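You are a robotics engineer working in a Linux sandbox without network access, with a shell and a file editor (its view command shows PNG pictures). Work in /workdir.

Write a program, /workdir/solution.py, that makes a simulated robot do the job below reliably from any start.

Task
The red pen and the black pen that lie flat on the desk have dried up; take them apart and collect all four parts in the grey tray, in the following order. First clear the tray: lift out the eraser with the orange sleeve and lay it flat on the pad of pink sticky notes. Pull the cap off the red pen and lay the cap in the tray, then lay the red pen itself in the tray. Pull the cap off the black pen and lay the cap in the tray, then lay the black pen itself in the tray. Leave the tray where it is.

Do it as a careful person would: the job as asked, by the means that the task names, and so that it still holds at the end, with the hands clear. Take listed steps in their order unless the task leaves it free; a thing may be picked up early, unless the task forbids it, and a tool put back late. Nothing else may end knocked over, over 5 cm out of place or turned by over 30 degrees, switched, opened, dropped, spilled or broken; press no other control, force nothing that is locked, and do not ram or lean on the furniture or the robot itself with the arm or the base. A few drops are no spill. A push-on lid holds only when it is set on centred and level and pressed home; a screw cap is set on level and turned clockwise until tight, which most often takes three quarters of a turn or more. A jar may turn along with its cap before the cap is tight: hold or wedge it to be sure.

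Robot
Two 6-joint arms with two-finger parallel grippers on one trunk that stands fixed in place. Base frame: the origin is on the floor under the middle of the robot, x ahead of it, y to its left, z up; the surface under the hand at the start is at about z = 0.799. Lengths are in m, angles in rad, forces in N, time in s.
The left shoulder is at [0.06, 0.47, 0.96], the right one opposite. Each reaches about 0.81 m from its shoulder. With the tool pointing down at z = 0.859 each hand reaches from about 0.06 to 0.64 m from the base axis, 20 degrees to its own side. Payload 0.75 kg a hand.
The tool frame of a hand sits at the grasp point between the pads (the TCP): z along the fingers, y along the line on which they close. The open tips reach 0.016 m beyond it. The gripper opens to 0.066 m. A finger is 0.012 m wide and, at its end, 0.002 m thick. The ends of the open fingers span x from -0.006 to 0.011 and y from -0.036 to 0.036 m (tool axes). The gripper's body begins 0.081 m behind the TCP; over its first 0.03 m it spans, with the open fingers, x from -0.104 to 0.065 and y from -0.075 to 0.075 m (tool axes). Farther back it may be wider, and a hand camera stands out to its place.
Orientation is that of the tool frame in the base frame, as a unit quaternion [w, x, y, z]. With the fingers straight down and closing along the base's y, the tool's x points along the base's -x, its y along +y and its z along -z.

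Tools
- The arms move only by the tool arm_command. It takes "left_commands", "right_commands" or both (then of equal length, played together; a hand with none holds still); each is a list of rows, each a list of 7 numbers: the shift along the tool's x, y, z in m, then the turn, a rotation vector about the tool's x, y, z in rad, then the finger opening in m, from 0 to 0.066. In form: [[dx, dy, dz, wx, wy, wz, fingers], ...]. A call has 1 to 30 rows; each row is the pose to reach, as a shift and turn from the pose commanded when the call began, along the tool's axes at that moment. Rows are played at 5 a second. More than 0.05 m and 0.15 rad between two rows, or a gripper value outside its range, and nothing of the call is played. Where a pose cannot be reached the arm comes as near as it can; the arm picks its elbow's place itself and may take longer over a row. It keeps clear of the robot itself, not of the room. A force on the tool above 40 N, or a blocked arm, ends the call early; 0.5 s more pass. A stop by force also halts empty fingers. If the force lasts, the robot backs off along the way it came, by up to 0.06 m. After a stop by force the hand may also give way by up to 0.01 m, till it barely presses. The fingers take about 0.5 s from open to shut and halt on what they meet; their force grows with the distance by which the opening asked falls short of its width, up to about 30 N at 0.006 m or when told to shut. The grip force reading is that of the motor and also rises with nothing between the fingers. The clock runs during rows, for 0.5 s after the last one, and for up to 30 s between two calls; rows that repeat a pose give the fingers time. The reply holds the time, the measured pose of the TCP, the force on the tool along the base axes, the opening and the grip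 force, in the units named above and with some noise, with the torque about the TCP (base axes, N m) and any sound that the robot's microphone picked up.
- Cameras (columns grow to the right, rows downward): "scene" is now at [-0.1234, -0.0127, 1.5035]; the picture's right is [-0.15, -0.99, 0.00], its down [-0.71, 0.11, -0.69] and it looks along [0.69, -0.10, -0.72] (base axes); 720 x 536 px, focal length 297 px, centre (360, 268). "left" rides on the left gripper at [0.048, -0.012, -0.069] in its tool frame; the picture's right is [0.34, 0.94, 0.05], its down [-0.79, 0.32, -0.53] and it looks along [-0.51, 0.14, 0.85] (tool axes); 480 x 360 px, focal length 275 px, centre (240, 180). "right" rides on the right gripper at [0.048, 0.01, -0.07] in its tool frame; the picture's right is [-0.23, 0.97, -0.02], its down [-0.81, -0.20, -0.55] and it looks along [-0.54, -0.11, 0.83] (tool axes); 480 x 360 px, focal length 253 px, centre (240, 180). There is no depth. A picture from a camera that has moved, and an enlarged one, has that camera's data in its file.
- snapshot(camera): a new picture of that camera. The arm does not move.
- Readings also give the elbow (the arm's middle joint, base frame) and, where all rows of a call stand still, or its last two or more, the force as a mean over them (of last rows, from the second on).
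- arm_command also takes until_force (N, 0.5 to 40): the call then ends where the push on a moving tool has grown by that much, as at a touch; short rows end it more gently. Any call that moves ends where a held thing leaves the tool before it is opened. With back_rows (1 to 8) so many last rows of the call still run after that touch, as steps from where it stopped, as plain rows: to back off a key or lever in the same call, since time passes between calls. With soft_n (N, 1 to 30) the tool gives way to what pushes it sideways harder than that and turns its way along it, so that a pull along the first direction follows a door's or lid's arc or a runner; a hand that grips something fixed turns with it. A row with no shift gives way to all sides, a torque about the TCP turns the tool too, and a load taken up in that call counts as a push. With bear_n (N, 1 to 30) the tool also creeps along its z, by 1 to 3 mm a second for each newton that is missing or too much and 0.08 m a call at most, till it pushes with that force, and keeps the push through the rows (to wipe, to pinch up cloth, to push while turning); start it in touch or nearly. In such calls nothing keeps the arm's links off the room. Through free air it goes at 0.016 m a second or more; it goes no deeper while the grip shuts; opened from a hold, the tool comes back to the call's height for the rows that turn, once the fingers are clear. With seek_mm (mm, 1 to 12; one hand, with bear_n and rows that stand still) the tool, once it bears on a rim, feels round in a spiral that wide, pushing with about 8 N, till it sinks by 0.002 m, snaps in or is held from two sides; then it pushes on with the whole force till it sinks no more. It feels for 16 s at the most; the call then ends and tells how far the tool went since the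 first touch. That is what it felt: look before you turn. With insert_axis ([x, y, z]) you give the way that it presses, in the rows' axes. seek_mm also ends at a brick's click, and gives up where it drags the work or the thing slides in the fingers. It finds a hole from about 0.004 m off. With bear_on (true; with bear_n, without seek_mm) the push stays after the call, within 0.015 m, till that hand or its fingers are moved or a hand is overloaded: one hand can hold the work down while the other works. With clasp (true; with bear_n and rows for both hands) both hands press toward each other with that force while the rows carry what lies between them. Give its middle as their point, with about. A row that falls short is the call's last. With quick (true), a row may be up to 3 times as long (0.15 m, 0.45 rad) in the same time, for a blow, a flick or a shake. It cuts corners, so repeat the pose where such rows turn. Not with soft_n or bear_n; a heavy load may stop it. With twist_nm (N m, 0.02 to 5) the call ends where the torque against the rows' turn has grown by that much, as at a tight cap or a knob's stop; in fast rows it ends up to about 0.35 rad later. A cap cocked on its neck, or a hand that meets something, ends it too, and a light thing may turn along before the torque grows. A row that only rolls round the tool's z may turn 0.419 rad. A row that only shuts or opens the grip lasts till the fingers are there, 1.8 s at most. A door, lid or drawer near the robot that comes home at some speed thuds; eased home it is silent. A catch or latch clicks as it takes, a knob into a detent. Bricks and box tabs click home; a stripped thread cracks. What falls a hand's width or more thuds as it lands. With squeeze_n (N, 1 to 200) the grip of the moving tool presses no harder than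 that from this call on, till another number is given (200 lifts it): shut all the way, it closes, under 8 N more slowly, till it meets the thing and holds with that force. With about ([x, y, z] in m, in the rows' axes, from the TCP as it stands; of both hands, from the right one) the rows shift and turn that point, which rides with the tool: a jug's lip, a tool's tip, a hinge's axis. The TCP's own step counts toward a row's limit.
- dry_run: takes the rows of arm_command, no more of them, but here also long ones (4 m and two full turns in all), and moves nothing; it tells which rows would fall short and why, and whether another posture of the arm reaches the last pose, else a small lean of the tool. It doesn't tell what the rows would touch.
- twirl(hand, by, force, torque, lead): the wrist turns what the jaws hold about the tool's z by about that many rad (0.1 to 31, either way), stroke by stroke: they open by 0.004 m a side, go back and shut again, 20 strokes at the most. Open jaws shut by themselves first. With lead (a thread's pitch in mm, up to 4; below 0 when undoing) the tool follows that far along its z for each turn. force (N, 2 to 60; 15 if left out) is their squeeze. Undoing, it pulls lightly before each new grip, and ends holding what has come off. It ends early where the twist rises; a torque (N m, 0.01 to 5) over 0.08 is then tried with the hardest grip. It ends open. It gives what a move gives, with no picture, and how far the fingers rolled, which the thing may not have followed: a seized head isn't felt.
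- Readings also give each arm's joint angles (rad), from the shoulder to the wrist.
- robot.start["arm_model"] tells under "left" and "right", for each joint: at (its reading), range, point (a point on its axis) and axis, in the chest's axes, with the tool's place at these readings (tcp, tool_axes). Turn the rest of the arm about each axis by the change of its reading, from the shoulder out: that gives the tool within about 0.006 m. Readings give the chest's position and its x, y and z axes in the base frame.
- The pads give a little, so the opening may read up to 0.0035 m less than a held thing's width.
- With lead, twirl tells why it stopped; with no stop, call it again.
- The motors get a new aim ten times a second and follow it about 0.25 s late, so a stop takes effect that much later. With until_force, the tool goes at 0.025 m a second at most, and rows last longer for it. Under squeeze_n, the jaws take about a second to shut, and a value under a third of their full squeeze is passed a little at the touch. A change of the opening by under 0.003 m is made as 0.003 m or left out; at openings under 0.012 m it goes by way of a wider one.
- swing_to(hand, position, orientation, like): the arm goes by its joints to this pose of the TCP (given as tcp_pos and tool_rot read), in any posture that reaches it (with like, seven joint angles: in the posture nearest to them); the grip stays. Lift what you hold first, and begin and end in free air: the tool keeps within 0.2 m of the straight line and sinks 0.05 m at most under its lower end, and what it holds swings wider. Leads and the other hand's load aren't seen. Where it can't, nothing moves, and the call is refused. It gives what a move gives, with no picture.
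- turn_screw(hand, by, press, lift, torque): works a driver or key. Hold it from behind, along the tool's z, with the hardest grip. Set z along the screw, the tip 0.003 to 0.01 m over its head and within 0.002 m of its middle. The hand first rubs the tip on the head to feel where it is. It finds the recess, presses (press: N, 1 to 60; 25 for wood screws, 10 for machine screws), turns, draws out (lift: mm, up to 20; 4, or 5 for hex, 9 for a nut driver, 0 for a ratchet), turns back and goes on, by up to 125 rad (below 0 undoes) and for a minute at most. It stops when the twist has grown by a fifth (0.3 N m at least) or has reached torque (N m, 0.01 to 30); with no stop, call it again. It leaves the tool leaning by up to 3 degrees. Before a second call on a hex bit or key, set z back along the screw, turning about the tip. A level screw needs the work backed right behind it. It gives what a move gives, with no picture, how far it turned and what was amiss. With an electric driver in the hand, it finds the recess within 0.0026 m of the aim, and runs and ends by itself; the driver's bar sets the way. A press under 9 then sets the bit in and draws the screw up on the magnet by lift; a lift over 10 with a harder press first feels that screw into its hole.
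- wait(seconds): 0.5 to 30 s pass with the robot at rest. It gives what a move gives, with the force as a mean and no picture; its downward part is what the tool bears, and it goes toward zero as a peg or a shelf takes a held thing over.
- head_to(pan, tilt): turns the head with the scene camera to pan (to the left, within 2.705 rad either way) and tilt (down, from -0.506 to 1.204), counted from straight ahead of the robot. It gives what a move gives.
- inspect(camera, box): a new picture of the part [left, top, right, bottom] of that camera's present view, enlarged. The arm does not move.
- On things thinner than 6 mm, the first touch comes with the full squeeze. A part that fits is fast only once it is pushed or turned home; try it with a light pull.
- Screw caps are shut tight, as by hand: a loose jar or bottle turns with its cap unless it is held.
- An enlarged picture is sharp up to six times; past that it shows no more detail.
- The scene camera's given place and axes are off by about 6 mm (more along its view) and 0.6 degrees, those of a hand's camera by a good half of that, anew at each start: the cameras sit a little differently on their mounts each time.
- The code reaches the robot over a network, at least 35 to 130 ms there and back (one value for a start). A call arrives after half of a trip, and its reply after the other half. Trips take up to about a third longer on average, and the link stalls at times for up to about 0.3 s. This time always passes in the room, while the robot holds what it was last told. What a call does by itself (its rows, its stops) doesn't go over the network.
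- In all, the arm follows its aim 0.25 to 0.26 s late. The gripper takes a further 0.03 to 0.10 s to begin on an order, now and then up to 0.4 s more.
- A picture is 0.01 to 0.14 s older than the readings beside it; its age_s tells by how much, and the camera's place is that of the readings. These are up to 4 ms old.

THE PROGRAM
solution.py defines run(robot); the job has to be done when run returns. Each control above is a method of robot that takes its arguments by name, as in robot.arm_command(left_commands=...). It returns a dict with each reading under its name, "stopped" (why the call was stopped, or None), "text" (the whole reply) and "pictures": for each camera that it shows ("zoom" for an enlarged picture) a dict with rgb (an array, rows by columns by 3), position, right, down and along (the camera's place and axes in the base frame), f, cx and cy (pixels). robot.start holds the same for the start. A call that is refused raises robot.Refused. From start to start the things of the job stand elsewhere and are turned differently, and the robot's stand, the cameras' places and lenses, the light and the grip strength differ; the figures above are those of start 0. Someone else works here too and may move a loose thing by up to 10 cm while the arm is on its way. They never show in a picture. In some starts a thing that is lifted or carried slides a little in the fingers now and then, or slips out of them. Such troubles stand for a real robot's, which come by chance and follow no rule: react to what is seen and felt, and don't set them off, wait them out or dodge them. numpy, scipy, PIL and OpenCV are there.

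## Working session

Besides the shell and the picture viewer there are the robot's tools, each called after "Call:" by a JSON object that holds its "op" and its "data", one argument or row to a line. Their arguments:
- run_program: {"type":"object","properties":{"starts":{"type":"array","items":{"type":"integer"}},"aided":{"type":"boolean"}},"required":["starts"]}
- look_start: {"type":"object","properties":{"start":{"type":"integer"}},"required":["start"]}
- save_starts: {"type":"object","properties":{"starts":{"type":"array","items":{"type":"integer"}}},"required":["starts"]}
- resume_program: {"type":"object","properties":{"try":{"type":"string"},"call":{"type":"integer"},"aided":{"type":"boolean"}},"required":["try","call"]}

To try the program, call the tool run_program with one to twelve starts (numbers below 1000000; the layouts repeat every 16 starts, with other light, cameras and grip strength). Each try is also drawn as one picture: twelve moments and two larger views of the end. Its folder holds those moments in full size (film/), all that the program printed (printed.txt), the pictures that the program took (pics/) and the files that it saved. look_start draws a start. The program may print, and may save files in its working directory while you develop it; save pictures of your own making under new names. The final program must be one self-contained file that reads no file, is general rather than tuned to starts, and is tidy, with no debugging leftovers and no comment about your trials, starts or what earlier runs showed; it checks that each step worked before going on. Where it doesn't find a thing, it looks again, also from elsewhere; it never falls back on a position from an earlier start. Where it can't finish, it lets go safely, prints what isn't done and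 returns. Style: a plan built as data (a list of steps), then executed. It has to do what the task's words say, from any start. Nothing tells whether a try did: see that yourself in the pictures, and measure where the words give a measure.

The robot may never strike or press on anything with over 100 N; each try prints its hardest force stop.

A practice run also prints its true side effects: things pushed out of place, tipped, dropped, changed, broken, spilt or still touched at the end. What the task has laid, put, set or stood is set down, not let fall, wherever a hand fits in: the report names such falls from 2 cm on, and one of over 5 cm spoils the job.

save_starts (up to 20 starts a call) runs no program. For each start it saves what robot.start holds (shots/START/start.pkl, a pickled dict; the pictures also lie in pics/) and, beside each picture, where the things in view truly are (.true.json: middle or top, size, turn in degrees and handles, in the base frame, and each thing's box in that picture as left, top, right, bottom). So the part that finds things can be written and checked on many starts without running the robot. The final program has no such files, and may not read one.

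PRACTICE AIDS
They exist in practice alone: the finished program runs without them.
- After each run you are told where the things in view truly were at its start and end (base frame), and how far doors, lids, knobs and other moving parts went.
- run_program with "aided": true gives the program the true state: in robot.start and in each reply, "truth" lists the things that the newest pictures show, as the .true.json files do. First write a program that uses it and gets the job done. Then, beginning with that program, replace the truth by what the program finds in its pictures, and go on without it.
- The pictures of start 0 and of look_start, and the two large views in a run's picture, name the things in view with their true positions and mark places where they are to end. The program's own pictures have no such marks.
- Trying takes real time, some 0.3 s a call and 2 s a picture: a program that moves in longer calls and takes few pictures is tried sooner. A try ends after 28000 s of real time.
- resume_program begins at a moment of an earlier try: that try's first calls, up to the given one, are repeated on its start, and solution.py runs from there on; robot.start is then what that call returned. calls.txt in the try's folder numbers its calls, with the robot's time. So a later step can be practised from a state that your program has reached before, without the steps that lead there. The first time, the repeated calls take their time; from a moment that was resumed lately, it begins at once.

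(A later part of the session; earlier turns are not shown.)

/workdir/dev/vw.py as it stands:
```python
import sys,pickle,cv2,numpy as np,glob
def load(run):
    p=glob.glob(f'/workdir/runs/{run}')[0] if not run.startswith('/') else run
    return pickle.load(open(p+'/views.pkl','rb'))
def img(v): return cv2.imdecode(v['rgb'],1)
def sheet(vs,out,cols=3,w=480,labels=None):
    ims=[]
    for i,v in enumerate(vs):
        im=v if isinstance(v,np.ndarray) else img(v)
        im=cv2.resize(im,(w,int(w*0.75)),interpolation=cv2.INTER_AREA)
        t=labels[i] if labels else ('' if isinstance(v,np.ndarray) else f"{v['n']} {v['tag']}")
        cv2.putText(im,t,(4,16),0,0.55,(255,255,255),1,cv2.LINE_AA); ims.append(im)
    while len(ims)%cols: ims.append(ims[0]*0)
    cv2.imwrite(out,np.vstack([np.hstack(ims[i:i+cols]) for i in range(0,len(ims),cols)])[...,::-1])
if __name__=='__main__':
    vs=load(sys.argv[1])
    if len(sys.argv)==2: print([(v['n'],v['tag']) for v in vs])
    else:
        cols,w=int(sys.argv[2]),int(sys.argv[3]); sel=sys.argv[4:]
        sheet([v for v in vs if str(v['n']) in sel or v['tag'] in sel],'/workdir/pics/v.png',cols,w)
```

Call:
{"op": "run_program", "data": {
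  "starts": [1012,1013,1014,1015,1016,1017,1018,1019,1020,1021,1022,1023]
}}

```text
start 1012: the program ran to its end; ended at 390 s after 350 calls; force stops 0; side effects: none; picture: runs/043_start1012/film.png
truly, at the start (base frame, m): eraser middle [0.625, -0.109, 0.801], turned -5.0 degrees; pink sticky notes middle [0.478, 0.089, 0.796], turned 19.0 degrees; red pen middle [0.488, -0.166, 0.796], turned -8.0 degrees; grey stamp tray middle [0.625, -0.109, 0.802], turned -5.0 degrees; grey stamp tray top [0.625, -0.109, 0.795], turned -5.0 degrees; black pen middle [0.417, -0.162, 0.796], turned -4.0 degrees; black pen cap middle [0.414, -0.214, 0.798], turned -4.0 degrees; red pen cap middle [0.481, -0.217, 0.798], turned -8.0 degrees; stamped sheet middle [0.592, -0.441, 0.791], its own corners [[0.507, -0.325, 0.793], [0.478, -0.536, 0.791], [0.682, -0.561, 0.795], [0.705, -0.347, 0.791]], 100% lying open; blank white sheet middle [0.638, 0.231, 0.791], its own corners [[0.568, 0.339, 0.794], [0.559, 0.129, 0.795], [0.707, 0.123, 0.791], [0.716, 0.333, 0.791]], 100% lying open
truly, at the end (base frame, m): eraser middle [0.476, 0.089, 0.808], turned 64.0 degrees; pink sticky notes middle [0.478, 0.089, 0.796], turned 19.0 degrees; red pen middle [0.632, -0.107, 0.799], turned -23.0 degrees; grey stamp tray middle [0.625, -0.109, 0.802], turned -5.0 degrees; grey stamp tray top [0.625, -0.109, 0.795], turned -5.0 degrees; black pen middle [0.612, -0.11, 0.799], turned -23.0 degrees; violet ink pad lid middle [0.508, -0.652, 0.803], turned to -0.0 degrees (shut 0.0, open 178.0); violet ink pad middle [0.509, -0.653, 0.796], turned -58.0 degrees; stamped sheet middle [0.592, -0.441, 0.791], its own corners [[0.507, -0.325, 0.793], [0.478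, -0.536, 0.791], [0.682, -0.561, 0.795], [0.705, -0.347, 0.791]], 100% lying open; yellow slip middle [0.634, 0.462, 0.791], its own corners [[0.594, 0.543, 0.794], [0.57, 0.397, 0.791], [0.674, 0.381, 0.795], [0.698, 0.527, 0.791]], 100% lying open; cream stamp middle [0.609, -0.615, 0.81], turned 146.0 degrees; cream stamp cap middle [0.609, -0.615, 0.796], turned 146.0 degrees
truly, parts that move: violet ink pad lid turns from 0 (shut) to 178 (open) degrees: -0 at the start, -0 to -0 on the way, -0 at the end; red ink pad lid turns from 0 (shut) to 178 (open) degrees: -0 at the start, -0 to -0 on the way, -0 at the end
Done: the eraser lies on the pad and the four parts lie in the tray.

start 1013: the program ran to its end; ended at 384 s after 309 calls; force stops 2, the hardest at 40 N; side effects: none; picture: runs/043_start1013/film.png
truly, at the start (base frame, m): eraser middle [0.616, -0.082, 0.808], turned 8.0 degrees; pink sticky notes middle [0.381, 0.205, 0.803], turned -92.0 degrees; red pen middle [0.479, -0.135, 0.804], turned 4.0 degrees; grey stamp tray middle [0.616, -0.082, 0.809], turned 8.0 degrees; grey stamp tray top [0.616, -0.082, 0.802], turned 8.0 degrees; black pen middle [0.409, -0.142, 0.804], turned 8.0 degrees; black pen cap middle [0.417, -0.194, 0.805], turned 8.0 degrees; blank white sheet middle [0.613, 0.279, 0.799], its own corners [[0.537, 0.383, 0.801], [0.541, 0.173, 0.802], [0.689, 0.176, 0.799], [0.685, 0.386, 0.799]], 100% lying open; red pen cap middle [0.483, -0.187, 0.805], turned 4.0 degrees; red ink pad lid middle [0.743, 0.313, 0.81], turned to -0.0 degrees (shut 0.0, open 178.0); red ink pad middle [0.744, 0.312, 0.803], turned -94.0 degrees
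truly, at the end (base frame, m): eraser middle [0.382, 0.206, 0.814], turned 59.0 degrees; pink sticky notes middle [0.381, 0.205, 0.803], turned -92.0 degrees; red pen middle [0.621, -0.083, 0.806], turned -11.0 degrees; grey stamp tray middle [0.615, -0.083, 0.809], turned 8.0 degrees; grey stamp tray top [0.615, -0.083, 0.802], turned 8.0 degrees; black pen middle [0.608, -0.087, 0.806], turned 169.0 degrees; yellow slip middle [0.596, 0.51, 0.799], its own corners [[0.551, 0.589, 0.801], [0.536, 0.442, 0.799], [0.64, 0.431, 0.802], [0.656, 0.578, 0.799]], 100% lying open; violet ink pad lid middle [0.569, -0.64, 0.81], turned to -0.0 degrees (shut 0.0, open 178.0); stamped sheet middle [0.608, -0.394, 0.799], its own corners [[0.516, -0.283, 0.801], [0.5, -0.495, 0.799], [0.704, -0.508, 0.802], [0.715, -0.293, 0.799]], 100% lying open; violet ink pad middle [0.57, -0.641, 0.803], turned -55.0 degrees; cream stamp middle [0.621, -0.561, 0.817], turned 119.0 degrees; cream stamp cap middle [0.621, -0.561, 0.804], turned 119.0 degrees; blank white sheet middle [0.613, 0.279, 0.799], its own corners [[0.537, 0.383, 0.801], [0.541, 0.173, 0.802], [0.689, 0.176, 0.799], [0.685, 0.386, 0.799]], 100% lying open
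truly, parts that move: red ink pad lid turns from 0 (shut) to 178 (open) degrees: -0 at the start, -0 to -0 on the way, -0 at the end; violet ink pad lid turns from 0 (shut) to 178 (open) degrees: -0 at the start, -0 to -0 on the way, -0 at the end
Done: the eraser lies on the pad and the four parts lie in the tray.

start 1014: the program ran to its end; ended at 594 s after 523 calls; force stops 3, the hardest at 40 N; side effects: none; picture: runs/043_start1014/film.png
truly, at the start (base frame, m): eraser middle [0.605, -0.111, 0.807], turned 3.0 degrees; pink sticky notes middle [0.437, 0.029, 0.802], turned -33.0 degrees; red pen middle [0.473, -0.147, 0.802], turned -17.0 degrees; grey stamp tray middle [0.605, -0.111, 0.808], turned 3.0 degrees; grey stamp tray top [0.605, -0.111, 0.801], turned 3.0 degrees; black pen middle [0.408, -0.147, 0.802], turned -11.0 degrees; black pen cap middle [0.398, -0.198, 0.803], turned -11.0 degrees; red pen cap middle [0.458, -0.197, 0.803], turned -17.0 degrees; blank white sheet middle [0.613, 0.251, 0.797], its own corners [[0.54, 0.356, 0.8], [0.539, 0.146, 0.8], [0.687, 0.146, 0.797], [0.688, 0.356, 0.797]], 100% lying open; stamped sheet middle [0.594, -0.422, 0.797], its own corners [[0.504, -0.309, 0.799], [0.484, -0.521, 0.797], [0.688, -0.538, 0.8], [0.703, -0.324, 0.797]], 100% lying open
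truly, at the end (base frame, m): eraser middle [0.437, 0.028, 0.813], turned 12.0 degrees; pink sticky notes middle [0.437, 0.029, 0.802], turned -33.0 degrees; red pen middle [0.623, -0.112, 0.805], turned -32.0 degrees; grey stamp tray middle [0.608, -0.104, 0.808], turned -11.0 degrees; grey stamp tray top [0.608, -0.104, 0.801], turned -11.0 degrees; black pen middle [0.594, -0.105, 0.805], turned -38.0 degrees; violet ink pad lid middle [0.516, -0.65, 0.809], turned to -0.0 degrees (shut 0.0, open 178.0); violet ink pad middle [0.516, -0.651, 0.802], turned -115.0 degrees; yellow slip middle [0.601, 0.482, 0.797], its own corners [[0.558, 0.562, 0.8], [0.54, 0.415, 0.797], [0.644, 0.402, 0.8], [0.662, 0.549, 0.797]], 100% lying open; stamped sheet middle [0.594, -0.422, 0.797], its own corners [[0.504, -0.309, 0.799], [0.484, -0.521, 0.797], [0.688, -0.538, 0.8], [0.703, -0.324, 0.797]], 100% lying open; cream stamp middle [0.621, -0.612, 0.816], turned 88.0 degrees; cream stamp cap middle [0.621, -0.612, 0.802], turned 88.0 degrees
truly, parts that move: violet ink pad lid turns from 0 (shut) to 178 (open) degrees: -0 at the start, -0 to -0 on the way, -0 at the end; red ink pad lid turns from 0 (shut) to 178 (open) degrees: -0 at the start, -0 to -0 on the way, -0 at the end
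Trying to lay the black barrel in the tray: the black barrel does not show where it was
Trying to lay the black barrel in the tray: the tray does not show where it was
Trying to lay the red barrel in the tray: the red barrel does not show where it was
Trying to lay the red barrel in the tray: the fingers did not close on the red barrel
Trying to lay the red barrel in the tray: the red barrel does not show where it was
Done: the eraser lies on the pad and the four parts lie in the tray.

start 1015: the program ran to its end; ended at 342 s after 290 calls; force stops 0; side effects: none; picture: runs/043_start1015/film.png
truly, at the start (base frame, m): eraser middle [0.561, -0.009, 0.8], turned -19.0 degrees; pink sticky notes middle [0.416, 0.202, 0.795], turned -33.0 degrees; red pen middle [0.43, -0.084, 0.796], turned 8.0 degrees; grey stamp tray middle [0.561, -0.009, 0.801], turned -19.0 degrees; grey stamp tray top [0.561, -0.009, 0.794], turned -19.0 degrees; black pen middle [0.368, -0.082, 0.796], turned 11.0 degrees; black pen cap middle [0.379, -0.133, 0.797], turned 11.0 degrees; red pen cap middle [0.438, -0.135, 0.797], turned 8.0 degrees; blank white sheet middle [0.562, 0.34, 0.79], its own corners [[0.485, 0.442, 0.793], [0.492, 0.233, 0.794], [0.64, 0.238, 0.79], [0.632, 0.448, 0.79]], 100% lying open; stamped sheet middle [0.568, -0.333, 0.79], its own corners [[0.474, -0.224, 0.793], [0.462, -0.436, 0.79], [0.666, -0.445, 0.794], [0.674, -0.231, 0.79]], 100% lying open
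truly, at the end (base frame, m): eraser middle [0.419, 0.202, 0.806], turned 11.0 degrees; pink sticky notes middle [0.416, 0.202, 0.795], turned -33.0 degrees; red pen middle [0.566, -0.015, 0.798], turned 0.0 degrees; grey stamp tray middle [0.561, -0.009, 0.801], turned -19.0 degrees; grey stamp tray top [0.561, -0.009, 0.794], turned -19.0 degrees; black pen middle [0.548, -0.009, 0.798], turned 0.0 degrees; violet ink pad lid middle [0.472, -0.525, 0.802], turned to -0.0 degrees (shut 0.0, open 178.0); violet ink pad middle [0.473, -0.526, 0.795], turned -60.0 degrees; yellow slip middle [0.541, 0.571, 0.79], its own corners [[0.495, 0.649, 0.793], [0.483, 0.501, 0.79], [0.587, 0.492, 0.794], [0.6, 0.64, 0.79]], 100% lying open; blank white sheet middle [0.562, 0.34, 0.79], its own corners [[0.485, 0.442, 0.793], [0.492, 0.233, 0.794], [0.64, 0.238, 0.79], [0.632, 0.448, 0.79]], 100% lying open; stamped sheet middle [0.568, -0.333, 0.79], its own corners [[0.474, -0.224, 0.793], [0.462, -0.436, 0.79], [0.666, -0.445, 0.794], [0.674, -0.231, 0.79]], 100% lying open; pink stamp middle [0.605, -0.585, 0.809], turned -69.0 degrees; cream stamp middle [0.627, -0.532, 0.809], turned 144.0 degrees; pink stamp cap middle [0.605, -0.585, 0.795], turned -69.0 degrees; teal stamp middle [0.655, -0.625, 0.809], turned 44.0 degrees; teal stamp cap middle [0.655, -0.625, 0.795], turned 44.0 degrees
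truly, parts that move: violet ink pad lid turns from 0 (shut) to 178 (open) degrees: -0 at the start, -0 to -0 on the way, -0 at the end; red ink pad lid turns from 0 (shut) to 178 (open) degrees: -0 at the start, -0 to -0 on the way, -0 at the end
Trying to lay the black barrel in the tray: the black barrel does not show where it was
Done: the eraser lies on the pad and the four parts lie in the tray.

start 1016: the program ran to its end; ended at 395 s after 352 calls; force stops 0; side effects: none; picture: runs/043_start1016/film.png
truly, at the start (base frame, m): eraser middle [0.639, 0.077, 0.819], turned -8.0 degrees; pink sticky notes middle [0.401, 0.309, 0.814], turned -117.0 degrees; red pen middle [0.477, 0.008, 0.815], turned 5.0 degrees; grey stamp tray middle [0.639, 0.077, 0.82], turned -8.0 degrees; grey stamp tray top [0.639, 0.077, 0.813], turned -8.0 degrees; black pen middle [0.419, 0.04, 0.815], turned -14.0 degrees; violet ink pad lid middle [0.49, -0.444, 0.821], turned to -0.0 degrees (shut 0.0, open 178.0); violet ink pad middle [0.49, -0.445, 0.814], turned -118.0 degrees; teal stamp middle [0.591, -0.519, 0.828], turned 42.0 degrees; teal stamp cap middle [0.591, -0.519, 0.815], turned 42.0 degrees; cream stamp middle [0.578, -0.448, 0.828], turned 77.0 degrees; cream stamp cap middle [0.578, -0.448, 0.815], turned 77.0 degrees; blank white sheet middle [0.653, 0.421, 0.81], its own corners [[0.586, 0.53, 0.812], [0.573, 0.321, 0.813], [0.72, 0.311, 0.81], [0.733, 0.521, 0.81]], 100% lying open; black pen cap middle [0.407, -0.011, 0.816], turned -14.0 degrees; pink stamp middle [0.699, -0.49, 0.828], turned -123.0 degrees; pink stamp cap middle [0.699, -0.49, 0.815], turned -123.0 degrees
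truly, at the end (base frame, m): eraser middle [0.407, 0.31, 0.825], turned 17.0 degrees; pink sticky notes middle [0.401, 0.309, 0.814], turned -117.0 degrees; red pen middle [0.646, 0.078, 0.817], turned 12.0 degrees; grey stamp tray middle [0.636, 0.076, 0.82], turned -8.0 degrees; grey stamp tray top [0.636, 0.076, 0.813], turned -8.0 degrees; black pen middle [0.622, 0.082, 0.817], turned 11.0 degrees; violet ink pad lid middle [0.49, -0.444, 0.821], turned to -0.0 degrees (shut 0.0, open 178.0); violet ink pad middle [0.49, -0.445, 0.814], turned -118.0 degrees; cream stamp middle [0.578, -0.448, 0.828], turned 77.0 degrees; teal stamp middle [0.591, -0.519, 0.828], turned 42.0 degrees; blank white sheet middle [0.653, 0.421, 0.81], its own corners [[0.586, 0.53, 0.812], [0.573, 0.321, 0.813], [0.72, 0.311, 0.81], [0.733, 0.521, 0.81]], 100% lying open; stamped sheet middle [0.593, -0.25, 0.81], its own corners [[0.51, -0.132, 0.812], [0.477, -0.342, 0.81], [0.68, -0.371, 0.813], [0.708, -0.158, 0.81]], 100% lying open
truly, parts that move: violet ink pad lid turns from 0 (shut) to 178 (open) degrees: -0 at the start, -0 to -0 on the way, -0 at the end; red ink pad lid turns from 0 (shut) to 178 (open) degrees: -0 at the start, -0 to -0 on the way, -0 at the end
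Trying to lay the red barrel in the tray: the red barrel does not show where it was
Done: the eraser lies on the pad and the four parts lie in the tray.

start 1017: the program ran to its end; ended at 555 s after 439 calls; force stops 1, the hardest at 40 N; side effects: none; picture: runs/043_start1017/film.png
truly, at the start (base frame, m): eraser middle [0.631, -0.096, 0.808], turned 3.0 degrees; pink sticky notes middle [0.518, -0.006, 0.804], turned 95.0 degrees; red pen middle [0.495, -0.163, 0.804], turned 8.0 degrees; grey stamp tray middle [0.631, -0.096, 0.809], turned 3.0 degrees; grey stamp tray top [0.631, -0.096, 0.802], turned 3.0 degrees; black pen middle [0.44, -0.156, 0.804], turned 22.0 degrees; black pen cap middle [0.46, -0.204, 0.805], turned 22.0 degrees; red pen cap middle [0.503, -0.214, 0.805], turned 8.0 degrees; blank white sheet middle [0.592, 0.264, 0.799], its own corners [[0.505, 0.358, 0.801], [0.532, 0.15, 0.802], [0.679, 0.169, 0.798], [0.652, 0.378, 0.798]], 100% lying open; stamped sheet middle [0.662, -0.406, 0.799], its own corners [[0.558, -0.306, 0.801], [0.566, -0.518, 0.798], [0.77, -0.508, 0.802], [0.757, -0.294, 0.798]], 100% lying open
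truly, at the end (base frame, m): eraser middle [0.518, -0.006, 0.815], turned 50.0 degrees; pink sticky notes middle [0.518, -0.006, 0.804], turned 95.0 degrees; red pen middle [0.633, -0.096, 0.806], turned -15.0 degrees; grey stamp tray middle [0.628, -0.095, 0.809], turned 3.0 degrees; grey stamp tray top [0.628, -0.095, 0.802], turned 3.0 degrees; black pen middle [0.615, -0.095, 0.806], turned -15.0 degrees; yellow slip middle [0.549, 0.491, 0.799], its own corners [[0.496, 0.565, 0.801], [0.497, 0.417, 0.798], [0.602, 0.418, 0.802], [0.601, 0.566, 0.798]], 100% lying open; violet ink pad lid middle [0.573, -0.612, 0.81], turned to -0.0 degrees (shut 0.0, open 178.0); violet ink pad middle [0.573, -0.613, 0.803], turned -77.0 degrees; blank white sheet middle [0.592, 0.264, 0.799], its own corners [[0.505, 0.358, 0.801], [0.532, 0.15, 0.802], [0.679, 0.169, 0.798], [0.652, 0.378, 0.798]], 100% lying open; stamped sheet middle [0.662, -0.406, 0.799], its own corners [[0.558, -0.306, 0.801], [0.566, -0.518, 0.798], [0.77, -0.508, 0.802], [0.757, -0.294, 0.798]], 100% lying open
truly, parts that move: violet ink pad lid turns from 0 (shut) to 178 (open) degrees: -0 at the start, -0 to -0 on the way, -0 at the end; red ink pad lid turns from 0 (shut) to 178 (open) degrees: -0 at the start, -0 to -0 on the way, -0 at the end
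Trying to pull the cap off the black pen: the cap did not come off
Done: the eraser lies on the pad and the four parts lie in the tray.

start 1018: the program ran to its end; ended at 360 s after 299 calls; force stops 0; side effects: none; picture: runs/043_start1018/film.png
truly, at the start (base frame, m): eraser middle [0.598, -0.031, 0.815], turned -6.0 degrees; pink sticky notes middle [0.304, 0.12, 0.81], turned -57.0 degrees; red pen middle [0.434, -0.093, 0.811], turned -2.0 degrees; grey stamp tray middle [0.598, -0.031, 0.816], turned -6.0 degrees; grey stamp tray top [0.598, -0.031, 0.809], turned -6.0 degrees; black pen middle [0.366, -0.102, 0.811], turned 7.0 degrees; black pen cap middle [0.374, -0.154, 0.812], turned 7.0 degrees; red pen cap middle [0.433, -0.145, 0.812], turned -2.0 degrees; blank white sheet middle [0.581, 0.31, 0.806], its own corners [[0.504, 0.413, 0.808], [0.51, 0.203, 0.809], [0.658, 0.207, 0.805], [0.652, 0.417, 0.805]], 100% lying open
truly, at the end (base frame, m): eraser middle [0.302, 0.113, 0.821], turned 79.0 degrees; pink sticky notes middle [0.304, 0.12, 0.81], turned -57.0 degrees; red pen middle [0.606, -0.032, 0.813], turned -25.0 degrees; grey stamp tray middle [0.599, -0.032, 0.816], turned -6.0 degrees; grey stamp tray top [0.599, -0.032, 0.809], turned -6.0 degrees; black pen middle [0.595, -0.031, 0.813], turned -24.0 degrees; violet ink pad lid middle [0.536, -0.596, 0.817], turned to -0.0 degrees (shut 0.0, open 178.0); violet ink pad middle [0.537, -0.596, 0.81], turned -61.0 degrees; yellow slip middle [0.562, 0.54, 0.806], its own corners [[0.517, 0.619, 0.808], [0.503, 0.472, 0.805], [0.607, 0.462, 0.809], [0.621, 0.609, 0.805]], 100% lying open; stamped sheet middle [0.581, -0.364, 0.806], its own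 corners [[0.488, -0.253, 0.808], [0.474, -0.465, 0.805], [0.678, -0.477, 0.809], [0.687, -0.262, 0.805]], 100% lying open; blank white sheet middle [0.581, 0.31, 0.806], its own corners [[0.504, 0.413, 0.808], [0.51, 0.203, 0.809], [0.658, 0.207, 0.805], [0.652, 0.417, 0.805]], 100% lying open; cream stamp middle [0.62, -0.561, 0.824], turned 59.0 degrees; cream stamp cap middle [0.62, -0.561, 0.81], turned 59.0 degrees
truly, parts that move: violet ink pad lid turns from 0 (shut) to 178 (open) degrees: -0 at the start, -0 to -0 on the way, -0 at the end; red ink pad lid turns from 0 (shut) to 178 (open) degrees: -0 at the start, -0 to -0 on the way, -0 at the end
Trying to lay the eraser on the pad: the eraser slipped out of the right hand
Done: the eraser lies on the pad and the four parts lie in the tray.

start 1019: the program ran to its end; ended at 307 s after 275 calls; force stops 0; side effects: none; picture: runs/043_start1019/film.png
truly, at the start (base frame, m): eraser middle [0.568, 0.003, 0.805], turned 17.0 degrees; pink sticky notes middle [0.425, 0.15, 0.8], turned -180.0 degrees; red pen middle [0.443, -0.079, 0.8], turned 5.0 degrees; grey stamp tray middle [0.568, 0.003, 0.806], turned 17.0 degrees; grey stamp tray top [0.568, 0.003, 0.799], turned 17.0 degrees; black pen middle [0.373, -0.063, 0.8], turned -13.0 degrees; black pen cap middle [0.362, -0.114, 0.802], turned -13.0 degrees; red pen cap middle [0.448, -0.13, 0.802], turned 5.0 degrees; blank white sheet middle [0.551, 0.35, 0.795], its own corners [[0.468, 0.448, 0.798], [0.486, 0.239, 0.799], [0.633, 0.251, 0.795], [0.616, 0.461, 0.795]], 100% lying open
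truly, at the end (base frame, m): eraser middle [0.428, 0.151, 0.811], turned 46.0 degrees; pink sticky notes middle [0.425, 0.15, 0.8], turned -180.0 degrees; red pen middle [0.568, 0.008, 0.803], turned -3.0 degrees; grey stamp tray middle [0.561, 0.004, 0.806], turned 17.0 degrees; grey stamp tray top [0.561, 0.004, 0.799], turned 17.0 degrees; black pen middle [0.55, 0.004, 0.803], turned -2.0 degrees; violet ink pad lid middle [0.537, -0.494, 0.807], turned to -0.0 degrees (shut 0.0, open 178.0); violet ink pad middle [0.538, -0.494, 0.8], turned -42.0 degrees; yellow slip middle [0.519, 0.579, 0.795], its own corners [[0.469, 0.655, 0.798], [0.463, 0.507, 0.795], [0.568, 0.503, 0.799], [0.574, 0.651, 0.795]], 100% lying open; blank white sheet middle [0.551, 0.35, 0.795], its own corners [[0.468, 0.448, 0.798], [0.486, 0.239, 0.799], [0.633, 0.251, 0.795], [0.616, 0.461, 0.795]], 100% lying open; stamped sheet middle [0.589, -0.323, 0.795], its own corners [[0.49, -0.218, 0.797], [0.488, -0.43, 0.795], [0.693, -0.43, 0.799], [0.69, -0.215, 0.795]], 100% lying open; teal stamp middle [0.638, -0.54, 0.814], turned 116.0 degrees; teal stamp cap middle [0.638, -0.54, 0.8], turned 116.0 degrees; cream stamp middle [0.667, -0.483, 0.814], turned 85.0 degrees
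truly, parts that move: violet ink pad lid turns from 0 (shut) to 178 (open) degrees: -0 at the start, -0 to -0 on the way, -0 at the end; red ink pad lid turns from 0 (shut) to 178 (open) degrees: -0 at the start, -0 to -0 on the way, -0 at the end
Done: the eraser lies on the pad and the four parts lie in the tray.

start 1020: the program ran to its end; ended at 432 s after 350 calls; force stops 0; side effects: none; picture: runs/043_start1020/film.png
truly, at the start (base frame, m): eraser middle [0.654, 0.086, 0.815], turned -2.0 degrees; pink sticky notes middle [0.428, 0.181, 0.81], turned -74.0 degrees; red pen middle [0.536, 0.006, 0.811], turned 3.0 degrees; grey stamp tray middle [0.654, 0.086, 0.816], turned -2.0 degrees; grey stamp tray top [0.654, 0.086, 0.809], turned -2.0 degrees; black pen middle [0.47, 0.002, 0.811], turned 6.0 degrees; black pen cap middle [0.476, -0.05, 0.812], turned 6.0 degrees; red pen cap middle [0.539, -0.046, 0.812], turned 3.0 degrees; blank white sheet middle [0.606, 0.438, 0.806], its own corners [[0.515, 0.529, 0.808], [0.55, 0.322, 0.809], [0.696, 0.347, 0.806], [0.661, 0.554, 0.806]], 100% lying open; stamped sheet middle [0.701, -0.229, 0.806], its own corners [[0.593, -0.133, 0.808], [0.609, -0.345, 0.806], [0.812, -0.327, 0.809], [0.791, -0.113, 0.806]], 100% lying open
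truly, at the end (base frame, m): eraser middle [0.427, 0.185, 0.82], turned 52.0 degrees; pink sticky notes middle [0.428, 0.181, 0.81], turned -74.0 degrees; red pen middle [0.659, 0.083, 0.813], turned 20.0 degrees; grey stamp tray middle [0.654, 0.087, 0.816], turned -3.0 degrees; grey stamp tray top [0.654, 0.087, 0.809], turned -3.0 degrees; black pen middle [0.644, 0.089, 0.813], turned 20.0 degrees; blank white sheet middle [0.606, 0.438, 0.806], its own corners [[0.515, 0.529, 0.808], [0.55, 0.322, 0.809], [0.696, 0.347, 0.806], [0.661, 0.554, 0.806]], 100% lying open; yellow slip middle [0.555, 0.664, 0.806], its own corners [[0.499, 0.735, 0.808], [0.505, 0.587, 0.806], [0.61, 0.592, 0.809], [0.604, 0.74, 0.806]], 100% lying open
truly, parts that move: red ink pad lid turns from 0 (shut) to 178 (open) degrees: -0 at the start, -0 to -0 on the way, -0 at the end; violet ink pad lid turns from 0 (shut) to 178 (open) degrees: -0 at the start, -0 to -0 on the way, -0 at the end
Done: the eraser lies on the pad and the four parts lie in the tray.

start 1021: the program ran to its end; ended at 377 s after 332 calls; force stops 0; side effects: none; picture: runs/043_start1021/film.png
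truly, at the start (base frame, m): eraser middle [0.592, -0.062, 0.802], turned -2.0 degrees; pink sticky notes middle [0.346, 0.123, 0.798], turned 169.0 degrees; red pen middle [0.463, -0.113, 0.798], turned -16.0 degrees; grey stamp tray middle [0.592, -0.062, 0.804], turned -2.0 degrees; grey stamp tray top [0.592, -0.062, 0.797], turned -2.0 degrees; black pen middle [0.389, -0.095, 0.798], turned -13.0 degrees; black pen cap middle [0.378, -0.146, 0.799], turned -13.0 degrees; red pen cap middle [0.45, -0.163, 0.799], turned -16.0 degrees; blank white sheet middle [0.603, 0.293, 0.793], its own corners [[0.531, 0.399, 0.796], [0.527, 0.19, 0.797], [0.675, 0.187, 0.793], [0.679, 0.397, 0.793]], 100% lying open; stamped sheet middle [0.574, -0.38, 0.793], its own corners [[0.486, -0.265, 0.795], [0.463, -0.477, 0.793], [0.666, -0.497, 0.796], [0.685, -0.283, 0.793]], 100% lying open
truly, at the end (base frame, m): eraser middle [0.349, 0.127, 0.809], turned 34.0 degrees; pink sticky notes middle [0.346, 0.123, 0.798], turned 169.0 degrees; red pen middle [0.599, -0.062, 0.801], turned -20.0 degrees; grey stamp tray middle [0.589, -0.061, 0.804], turned -1.0 degrees; grey stamp tray top [0.589, -0.061, 0.797], turned -1.0 degrees; black pen middle [0.576, -0.06, 0.801], turned -20.0 degrees; violet ink pad lid middle [0.487, -0.556, 0.805], turned to -0.0 degrees (shut 0.0, open 178.0); violet ink pad middle [0.488, -0.557, 0.798], turned -96.0 degrees; stamped sheet middle [0.574, -0.38, 0.793], its own corners [[0.486, -0.265, 0.795], [0.463, -0.477, 0.793], [0.666, -0.497, 0.796], [0.685, -0.283, 0.793]], 100% lying open; cream stamp middle [0.593, -0.553, 0.812], turned 50.0 degrees; yellow slip middle [0.594, 0.524, 0.793], its own corners [[0.552, 0.605, 0.796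], [0.532, 0.458, 0.793], [0.636, 0.444, 0.796], [0.656, 0.591, 0.793]], 100% lying open; cream stamp cap middle [0.593, -0.553, 0.798], turned 50.0 degrees; teal stamp middle [0.595, -0.605, 0.812], turned 62.0 degrees; teal stamp cap middle [0.595, -0.605, 0.798], turned 62.0 degrees; blank white sheet middle [0.603, 0.293, 0.793], its own corners [[0.531, 0.399, 0.796], [0.527, 0.19, 0.797], [0.675, 0.187, 0.793], [0.679, 0.397, 0.793]], 100% lying open
truly, parts that move: violet ink pad lid turns from 0 (shut) to 178 (open) degrees: -0 at the start, -0 to -0 on the way, -0 at the end; red ink pad lid turns from 0 (shut) to 178 (open) degrees: -0 at the start, -0 to -0 on the way, -0 at the end
Trying to lay the red barrel in the tray: the red barrel does not show where it was
Done: the eraser lies on the pad and the four parts lie in the tray.

start 1022: the program ran to its end; ended at 425 s after 381 calls; force stops 0; side effects: none; picture: runs/043_start1022/film.png
truly, at the start (base frame, m): eraser middle [0.675, 0.131, 0.807], turned 24.0 degrees; pink sticky notes middle [0.629, 0.298, 0.803], turned -105.0 degrees; red pen middle [0.527, 0.055, 0.803], turned 3.0 degrees; grey stamp tray middle [0.675, 0.131, 0.808], turned 24.0 degrees; grey stamp tray top [0.675, 0.131, 0.801], turned 24.0 degrees; black pen middle [0.477, 0.043, 0.803], turned -4.0 degrees; black pen cap middle [0.474, -0.009, 0.804], turned -4.0 degrees; red pen cap middle [0.53, 0.003, 0.804], turned 3.0 degrees; stamped sheet middle [0.703, -0.186, 0.798], its own corners [[0.598, -0.087, 0.8], [0.608, -0.299, 0.798], [0.813, -0.287, 0.801], [0.797, -0.072, 0.798]], 100% lying open
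truly, at the end (base frame, m): eraser middle [0.633, 0.3, 0.813], turned 23.0 degrees; pink sticky notes middle [0.629, 0.298, 0.803], turned -105.0 degrees; red pen middle [0.685, 0.132, 0.805], turned 43.0 degrees; grey stamp tray middle [0.678, 0.125, 0.808], turned 24.0 degrees; grey stamp tray top [0.678, 0.125, 0.801], turned 24.0 degrees; black pen middle [0.662, 0.122, 0.805], turned 42.0 degrees; blank white sheet middle [0.626, 0.483, 0.798], its own corners [[0.538, 0.577, 0.8], [0.568, 0.369, 0.801], [0.714, 0.39, 0.798], [0.685, 0.598, 0.798]], 100% lying open; violet ink pad lid middle [0.639, -0.405, 0.809], turned to -0.0 degrees (shut 0.0, open 178.0); violet ink pad middle [0.639, -0.406, 0.802], turned -123.0 degrees; yellow slip middle [0.581, 0.71, 0.798], its own corners [[0.527, 0.783, 0.8], [0.53, 0.635, 0.798], [0.635, 0.638, 0.801], [0.632, 0.785, 0.798]], 100% lying open
truly, parts that move: violet ink pad lid turns from 0 (shut) to 178 (open) degrees: -0 at the start, -0 to -0 on the way, -0 at the end; red ink pad lid turns from 0 (shut) to 178 (open) degrees: -0 at the start, -0 to -0 on the way, -0 at the end
Done: the eraser lies on the pad and the four parts lie in the tray.

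start 1023: the program ran to its end; ended at 385 s after 346 calls; force stops 0; side effects: none; picture: runs/043_start1023/film.png
truly, at the start (base frame, m): eraser middle [0.661, -0.108, 0.815], turned -10.0 degrees; pink sticky notes middle [0.388, 0.113, 0.81], turned -68.0 degrees; red pen middle [0.525, -0.179, 0.81], turned -4.0 degrees; grey stamp tray middle [0.661, -0.108, 0.816], turned -10.0 degrees; grey stamp tray top [0.661, -0.108, 0.809], turned -10.0 degrees; black pen middle [0.456, -0.212, 0.81], turned 9.0 degrees; black pen cap middle [0.465, -0.264, 0.812], turned 9.0 degrees; red pen cap middle [0.522, -0.231, 0.812], turned -4.0 degrees; blank white sheet middle [0.598, 0.236, 0.805], its own corners [[0.507, 0.328, 0.808], [0.542, 0.121, 0.809], [0.688, 0.145, 0.805], [0.653, 0.352, 0.805]], 100% lying open
truly, at the end (base frame, m): eraser middle [0.388, 0.115, 0.822], turned 31.0 degrees; pink sticky notes middle [0.388, 0.113, 0.81], turned -68.0 degrees; red pen middle [0.671, -0.106, 0.813], turned -33.0 degrees; grey stamp tray middle [0.663, -0.107, 0.816], turned -10.0 degrees; grey stamp tray top [0.663, -0.107, 0.809], turned -10.0 degrees; black pen middle [0.649, -0.104, 0.813], turned -34.0 degrees; yellow slip middle [0.546, 0.462, 0.805], its own corners [[0.49, 0.533, 0.808], [0.497, 0.386, 0.805], [0.602, 0.391, 0.809], [0.595, 0.538, 0.805]], 100% lying open
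truly, parts that move: red ink pad lid turns from 0 (shut) to 178 (open) degrees: -0 at the start, -0 to -0 on the way, -0 at the end; violet ink pad lid turns from 0 (shut) to 178 (open) degrees: -0 at the start, -0 to -0 on the way, -0 at the end
Done: the eraser lies on the pad and the four parts lie in the tray.
```

```bash
cd /workdir && ls && python3 dev/ends.py 043 && python3 dev/rep.py 043 | head -80; wc -l src/*.py
```

```text
build.py
dev
pics
runs
shots
solution.py
src
start0
tr.py
== 043_start1012
   [350] PRINT Done: the eraser lies on the pad and the four parts lie in the tray.
   grip ['32.9'] pulls ['[  9.7 -31.5  -9.7] slid 0.664', '[11.  30.7 -8.3] slid 0.528'] downs [5, 1, -1, 1, 0, 0, -1] align min 0.64
== 043_start1013
   [57] NOTE arm_command stopped in row 1 (right hand): the force on the tool passed its limit at 40 N  []
   [58] NOTE arm_command stopped in row 3 (right hand): the force on the tool passed its limit at 40 N  []
   [309] PRINT Done: the eraser lies on the pad and the four parts lie in the tray.
   grip ['22.1'] pulls ['[ 14.8 -23.8  -8.2] slid 0.226', '[11.  20.1 -7.9] slid 0.136'] downs [-1, 0, 0, 0, 0, -2] align min 0.66
== 043_start1014
   [385] PRINT Trying to lay the black barrel in the tray: the black barrel does not show where it was
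   [387] NOTE arm_command stopped in row 1 (right hand): the force on the tool passed its limit at 40 N  []
   [388] NOTE arm_command stopped in row 3 (right hand): the force on the tool passed its limit at 40 N  []
   [402] NOTE arm_command stopped in row 1 (right hand): the force on the tool passed its limit at 40 N  []
   [414] PRINT Trying to lay the black barrel in the tray: the tray does not show where it was
  tray moved 417 [-3.  0.]
  tray moved 439 [2. 2.]
   [444] PRINT Trying to lay the red barrel in the tray: the red barrel does not show where it was
   [469] PRINT Trying to lay the red barrel in the tray: the fingers did not close on the red barrel
   [479] PRINT Trying to lay the red barrel in the tray: the red barrel does not show where it was
   [523] PRINT Done: the eraser lies on the pad and the four parts lie in the tray.
   grip ['28.9'] pulls ['[ 8.8 23.3 -8.7] slid 0.115', '[ 8.4 28.  -8. ] slid 0.127'] downs [-1, 0, -1, 2, 0, 1, 1, 1, 4, 0] align min 0.75
== 043_start1015
   [250] PRINT Trying to lay the black barrel in the tray: the black barrel does not show where it was
   [290] PRINT Done: the eraser lies on the pad and the four parts lie in the tray.
   grip ['33.3'] pulls ['[ 8.6 23.2 -5.8] slid -0.499', '[ 6.3 20.1 -7.8] slid -0.862'] downs [5, 3, 1, -1, 0] align min 0.75
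== 043_start1016
   [170] PRINT Trying to lay the red barrel in the tray: the red barrel does not show where it was
   [352] PRINT Done: the eraser lies on the pad and the four parts lie in the tray.
   grip ['21.9'] pulls ['[ 16.6 -25.   -6.2] slid -0.088', '[17.3 27.  -8.6] slid -0.06'] downs [2, -1, 0, 0, -1, -3, 0] align min 0.78
== 043_start1017
  tray moved 198 [-4.  1.]
   [241] NOTE arm_command stopped in row 2 (right hand): the force on the tool passed its limit at 40 N  []
   [261] PRINT Trying to pull the cap off the black pen: the cap did not come off
   [439] PRINT Done: the eraser lies on the pad and the four parts lie in the tray.
   grip ['33.0'] pulls ['[ 12.4 -23.8  -7.3] slid 0.219', '[ -2.4 -19.3  15.4] slid 0.906'] downs [0, 0, 0, -3, 1, 1, -2] align min 0.47
== 043_start1018
   [44] NOTE arm_command stopped in row 8 (right hand): the held thing left the tool; the commanded pose is now the measured one []
   [44] PRINT Trying to lay the eraser on the pad: the eraser slipped out of the right hand
   [299] PRINT Done: the eraser lies on the pad and the four parts lie in the tray.
   grip ['31.4'] pulls ['[11.3 18.6 -8.4] slid -0.535', '[ 7.7 24.3 -6.7] slid -0.53'] downs [0, 0, -3, -2, 1] align min 0.67
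== 043_start1019
  tray moved 131 [-3.  2.]
  tray moved 167 [-3.  0.]
   [275] PRINT Done: the eraser lies on the pad and the four parts lie in the tray.
   grip ['33.0'] pulls ['[10.7 20.6 -8.3] slid -0.003', '[ 9.2 25.9 -8. ] slid -0.167'] downs [1, -1, -3, 0, -5] align min 0.72
== 043_start1020
   [350] PRINT Done: the eraser lies on the pad and the four parts lie in the tray.
   grip ['30.7'] pulls ['[ 21.6 -31.4  -5. ] slid 0.194', '[ 16.7 -30.   -6.8] slid 0.483'] downs [0, 0, 1, -1, 0, -3, 0] align min 0.67
== 043_start1021
  tray moved 174 [-4.  1.]
   [180] PRINT Trying to lay the red barrel in the tray: the red barrel does not show where it was
   [332] PRINT Done: the eraser lies on the pad and the four parts lie in the tray.
   grip ['32.8'] pulls ['[ 16.2  27.5 -10.5] slid 0.697', '[ 9.9 25.3 -9.8] slid 0.472'] downs [2, 0, 1, 1, 0, -3] align min 0.71
== 043_start1022
  tray moved 58 [ 2. -6.]
   [381] PRINT Done: the eraser lies on the pad and the four parts lie in the tray.
   grip ['32.4'] pulls ['[ 13.1 -23.4  -8.1] slid -1.022', '[ 13.2 -26.3  -7.2] slid -1.181'] downs [2, 0, 0, -1, -1, 0, -2, -3] align min 0.66
== 043_start1023
   [346] PRINT Done: the eraser lies on the pad and the four parts lie in the tray.
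   grip ['33.5'] pulls ['[ 8.9 24.9 -8. ] slid -0.103', '[ 8.3 28.  -7.1] slid 0.397'] downs [3, 0, 0, 0, 0, 7, 1] align min 0.68
   43 src/a_head.py
  436 src/b_see.py
  271 src/c_arm.py
  192 src/d_plan.py
  565 src/e_job.py
   22 src/z_trace.py
 1529 total
```

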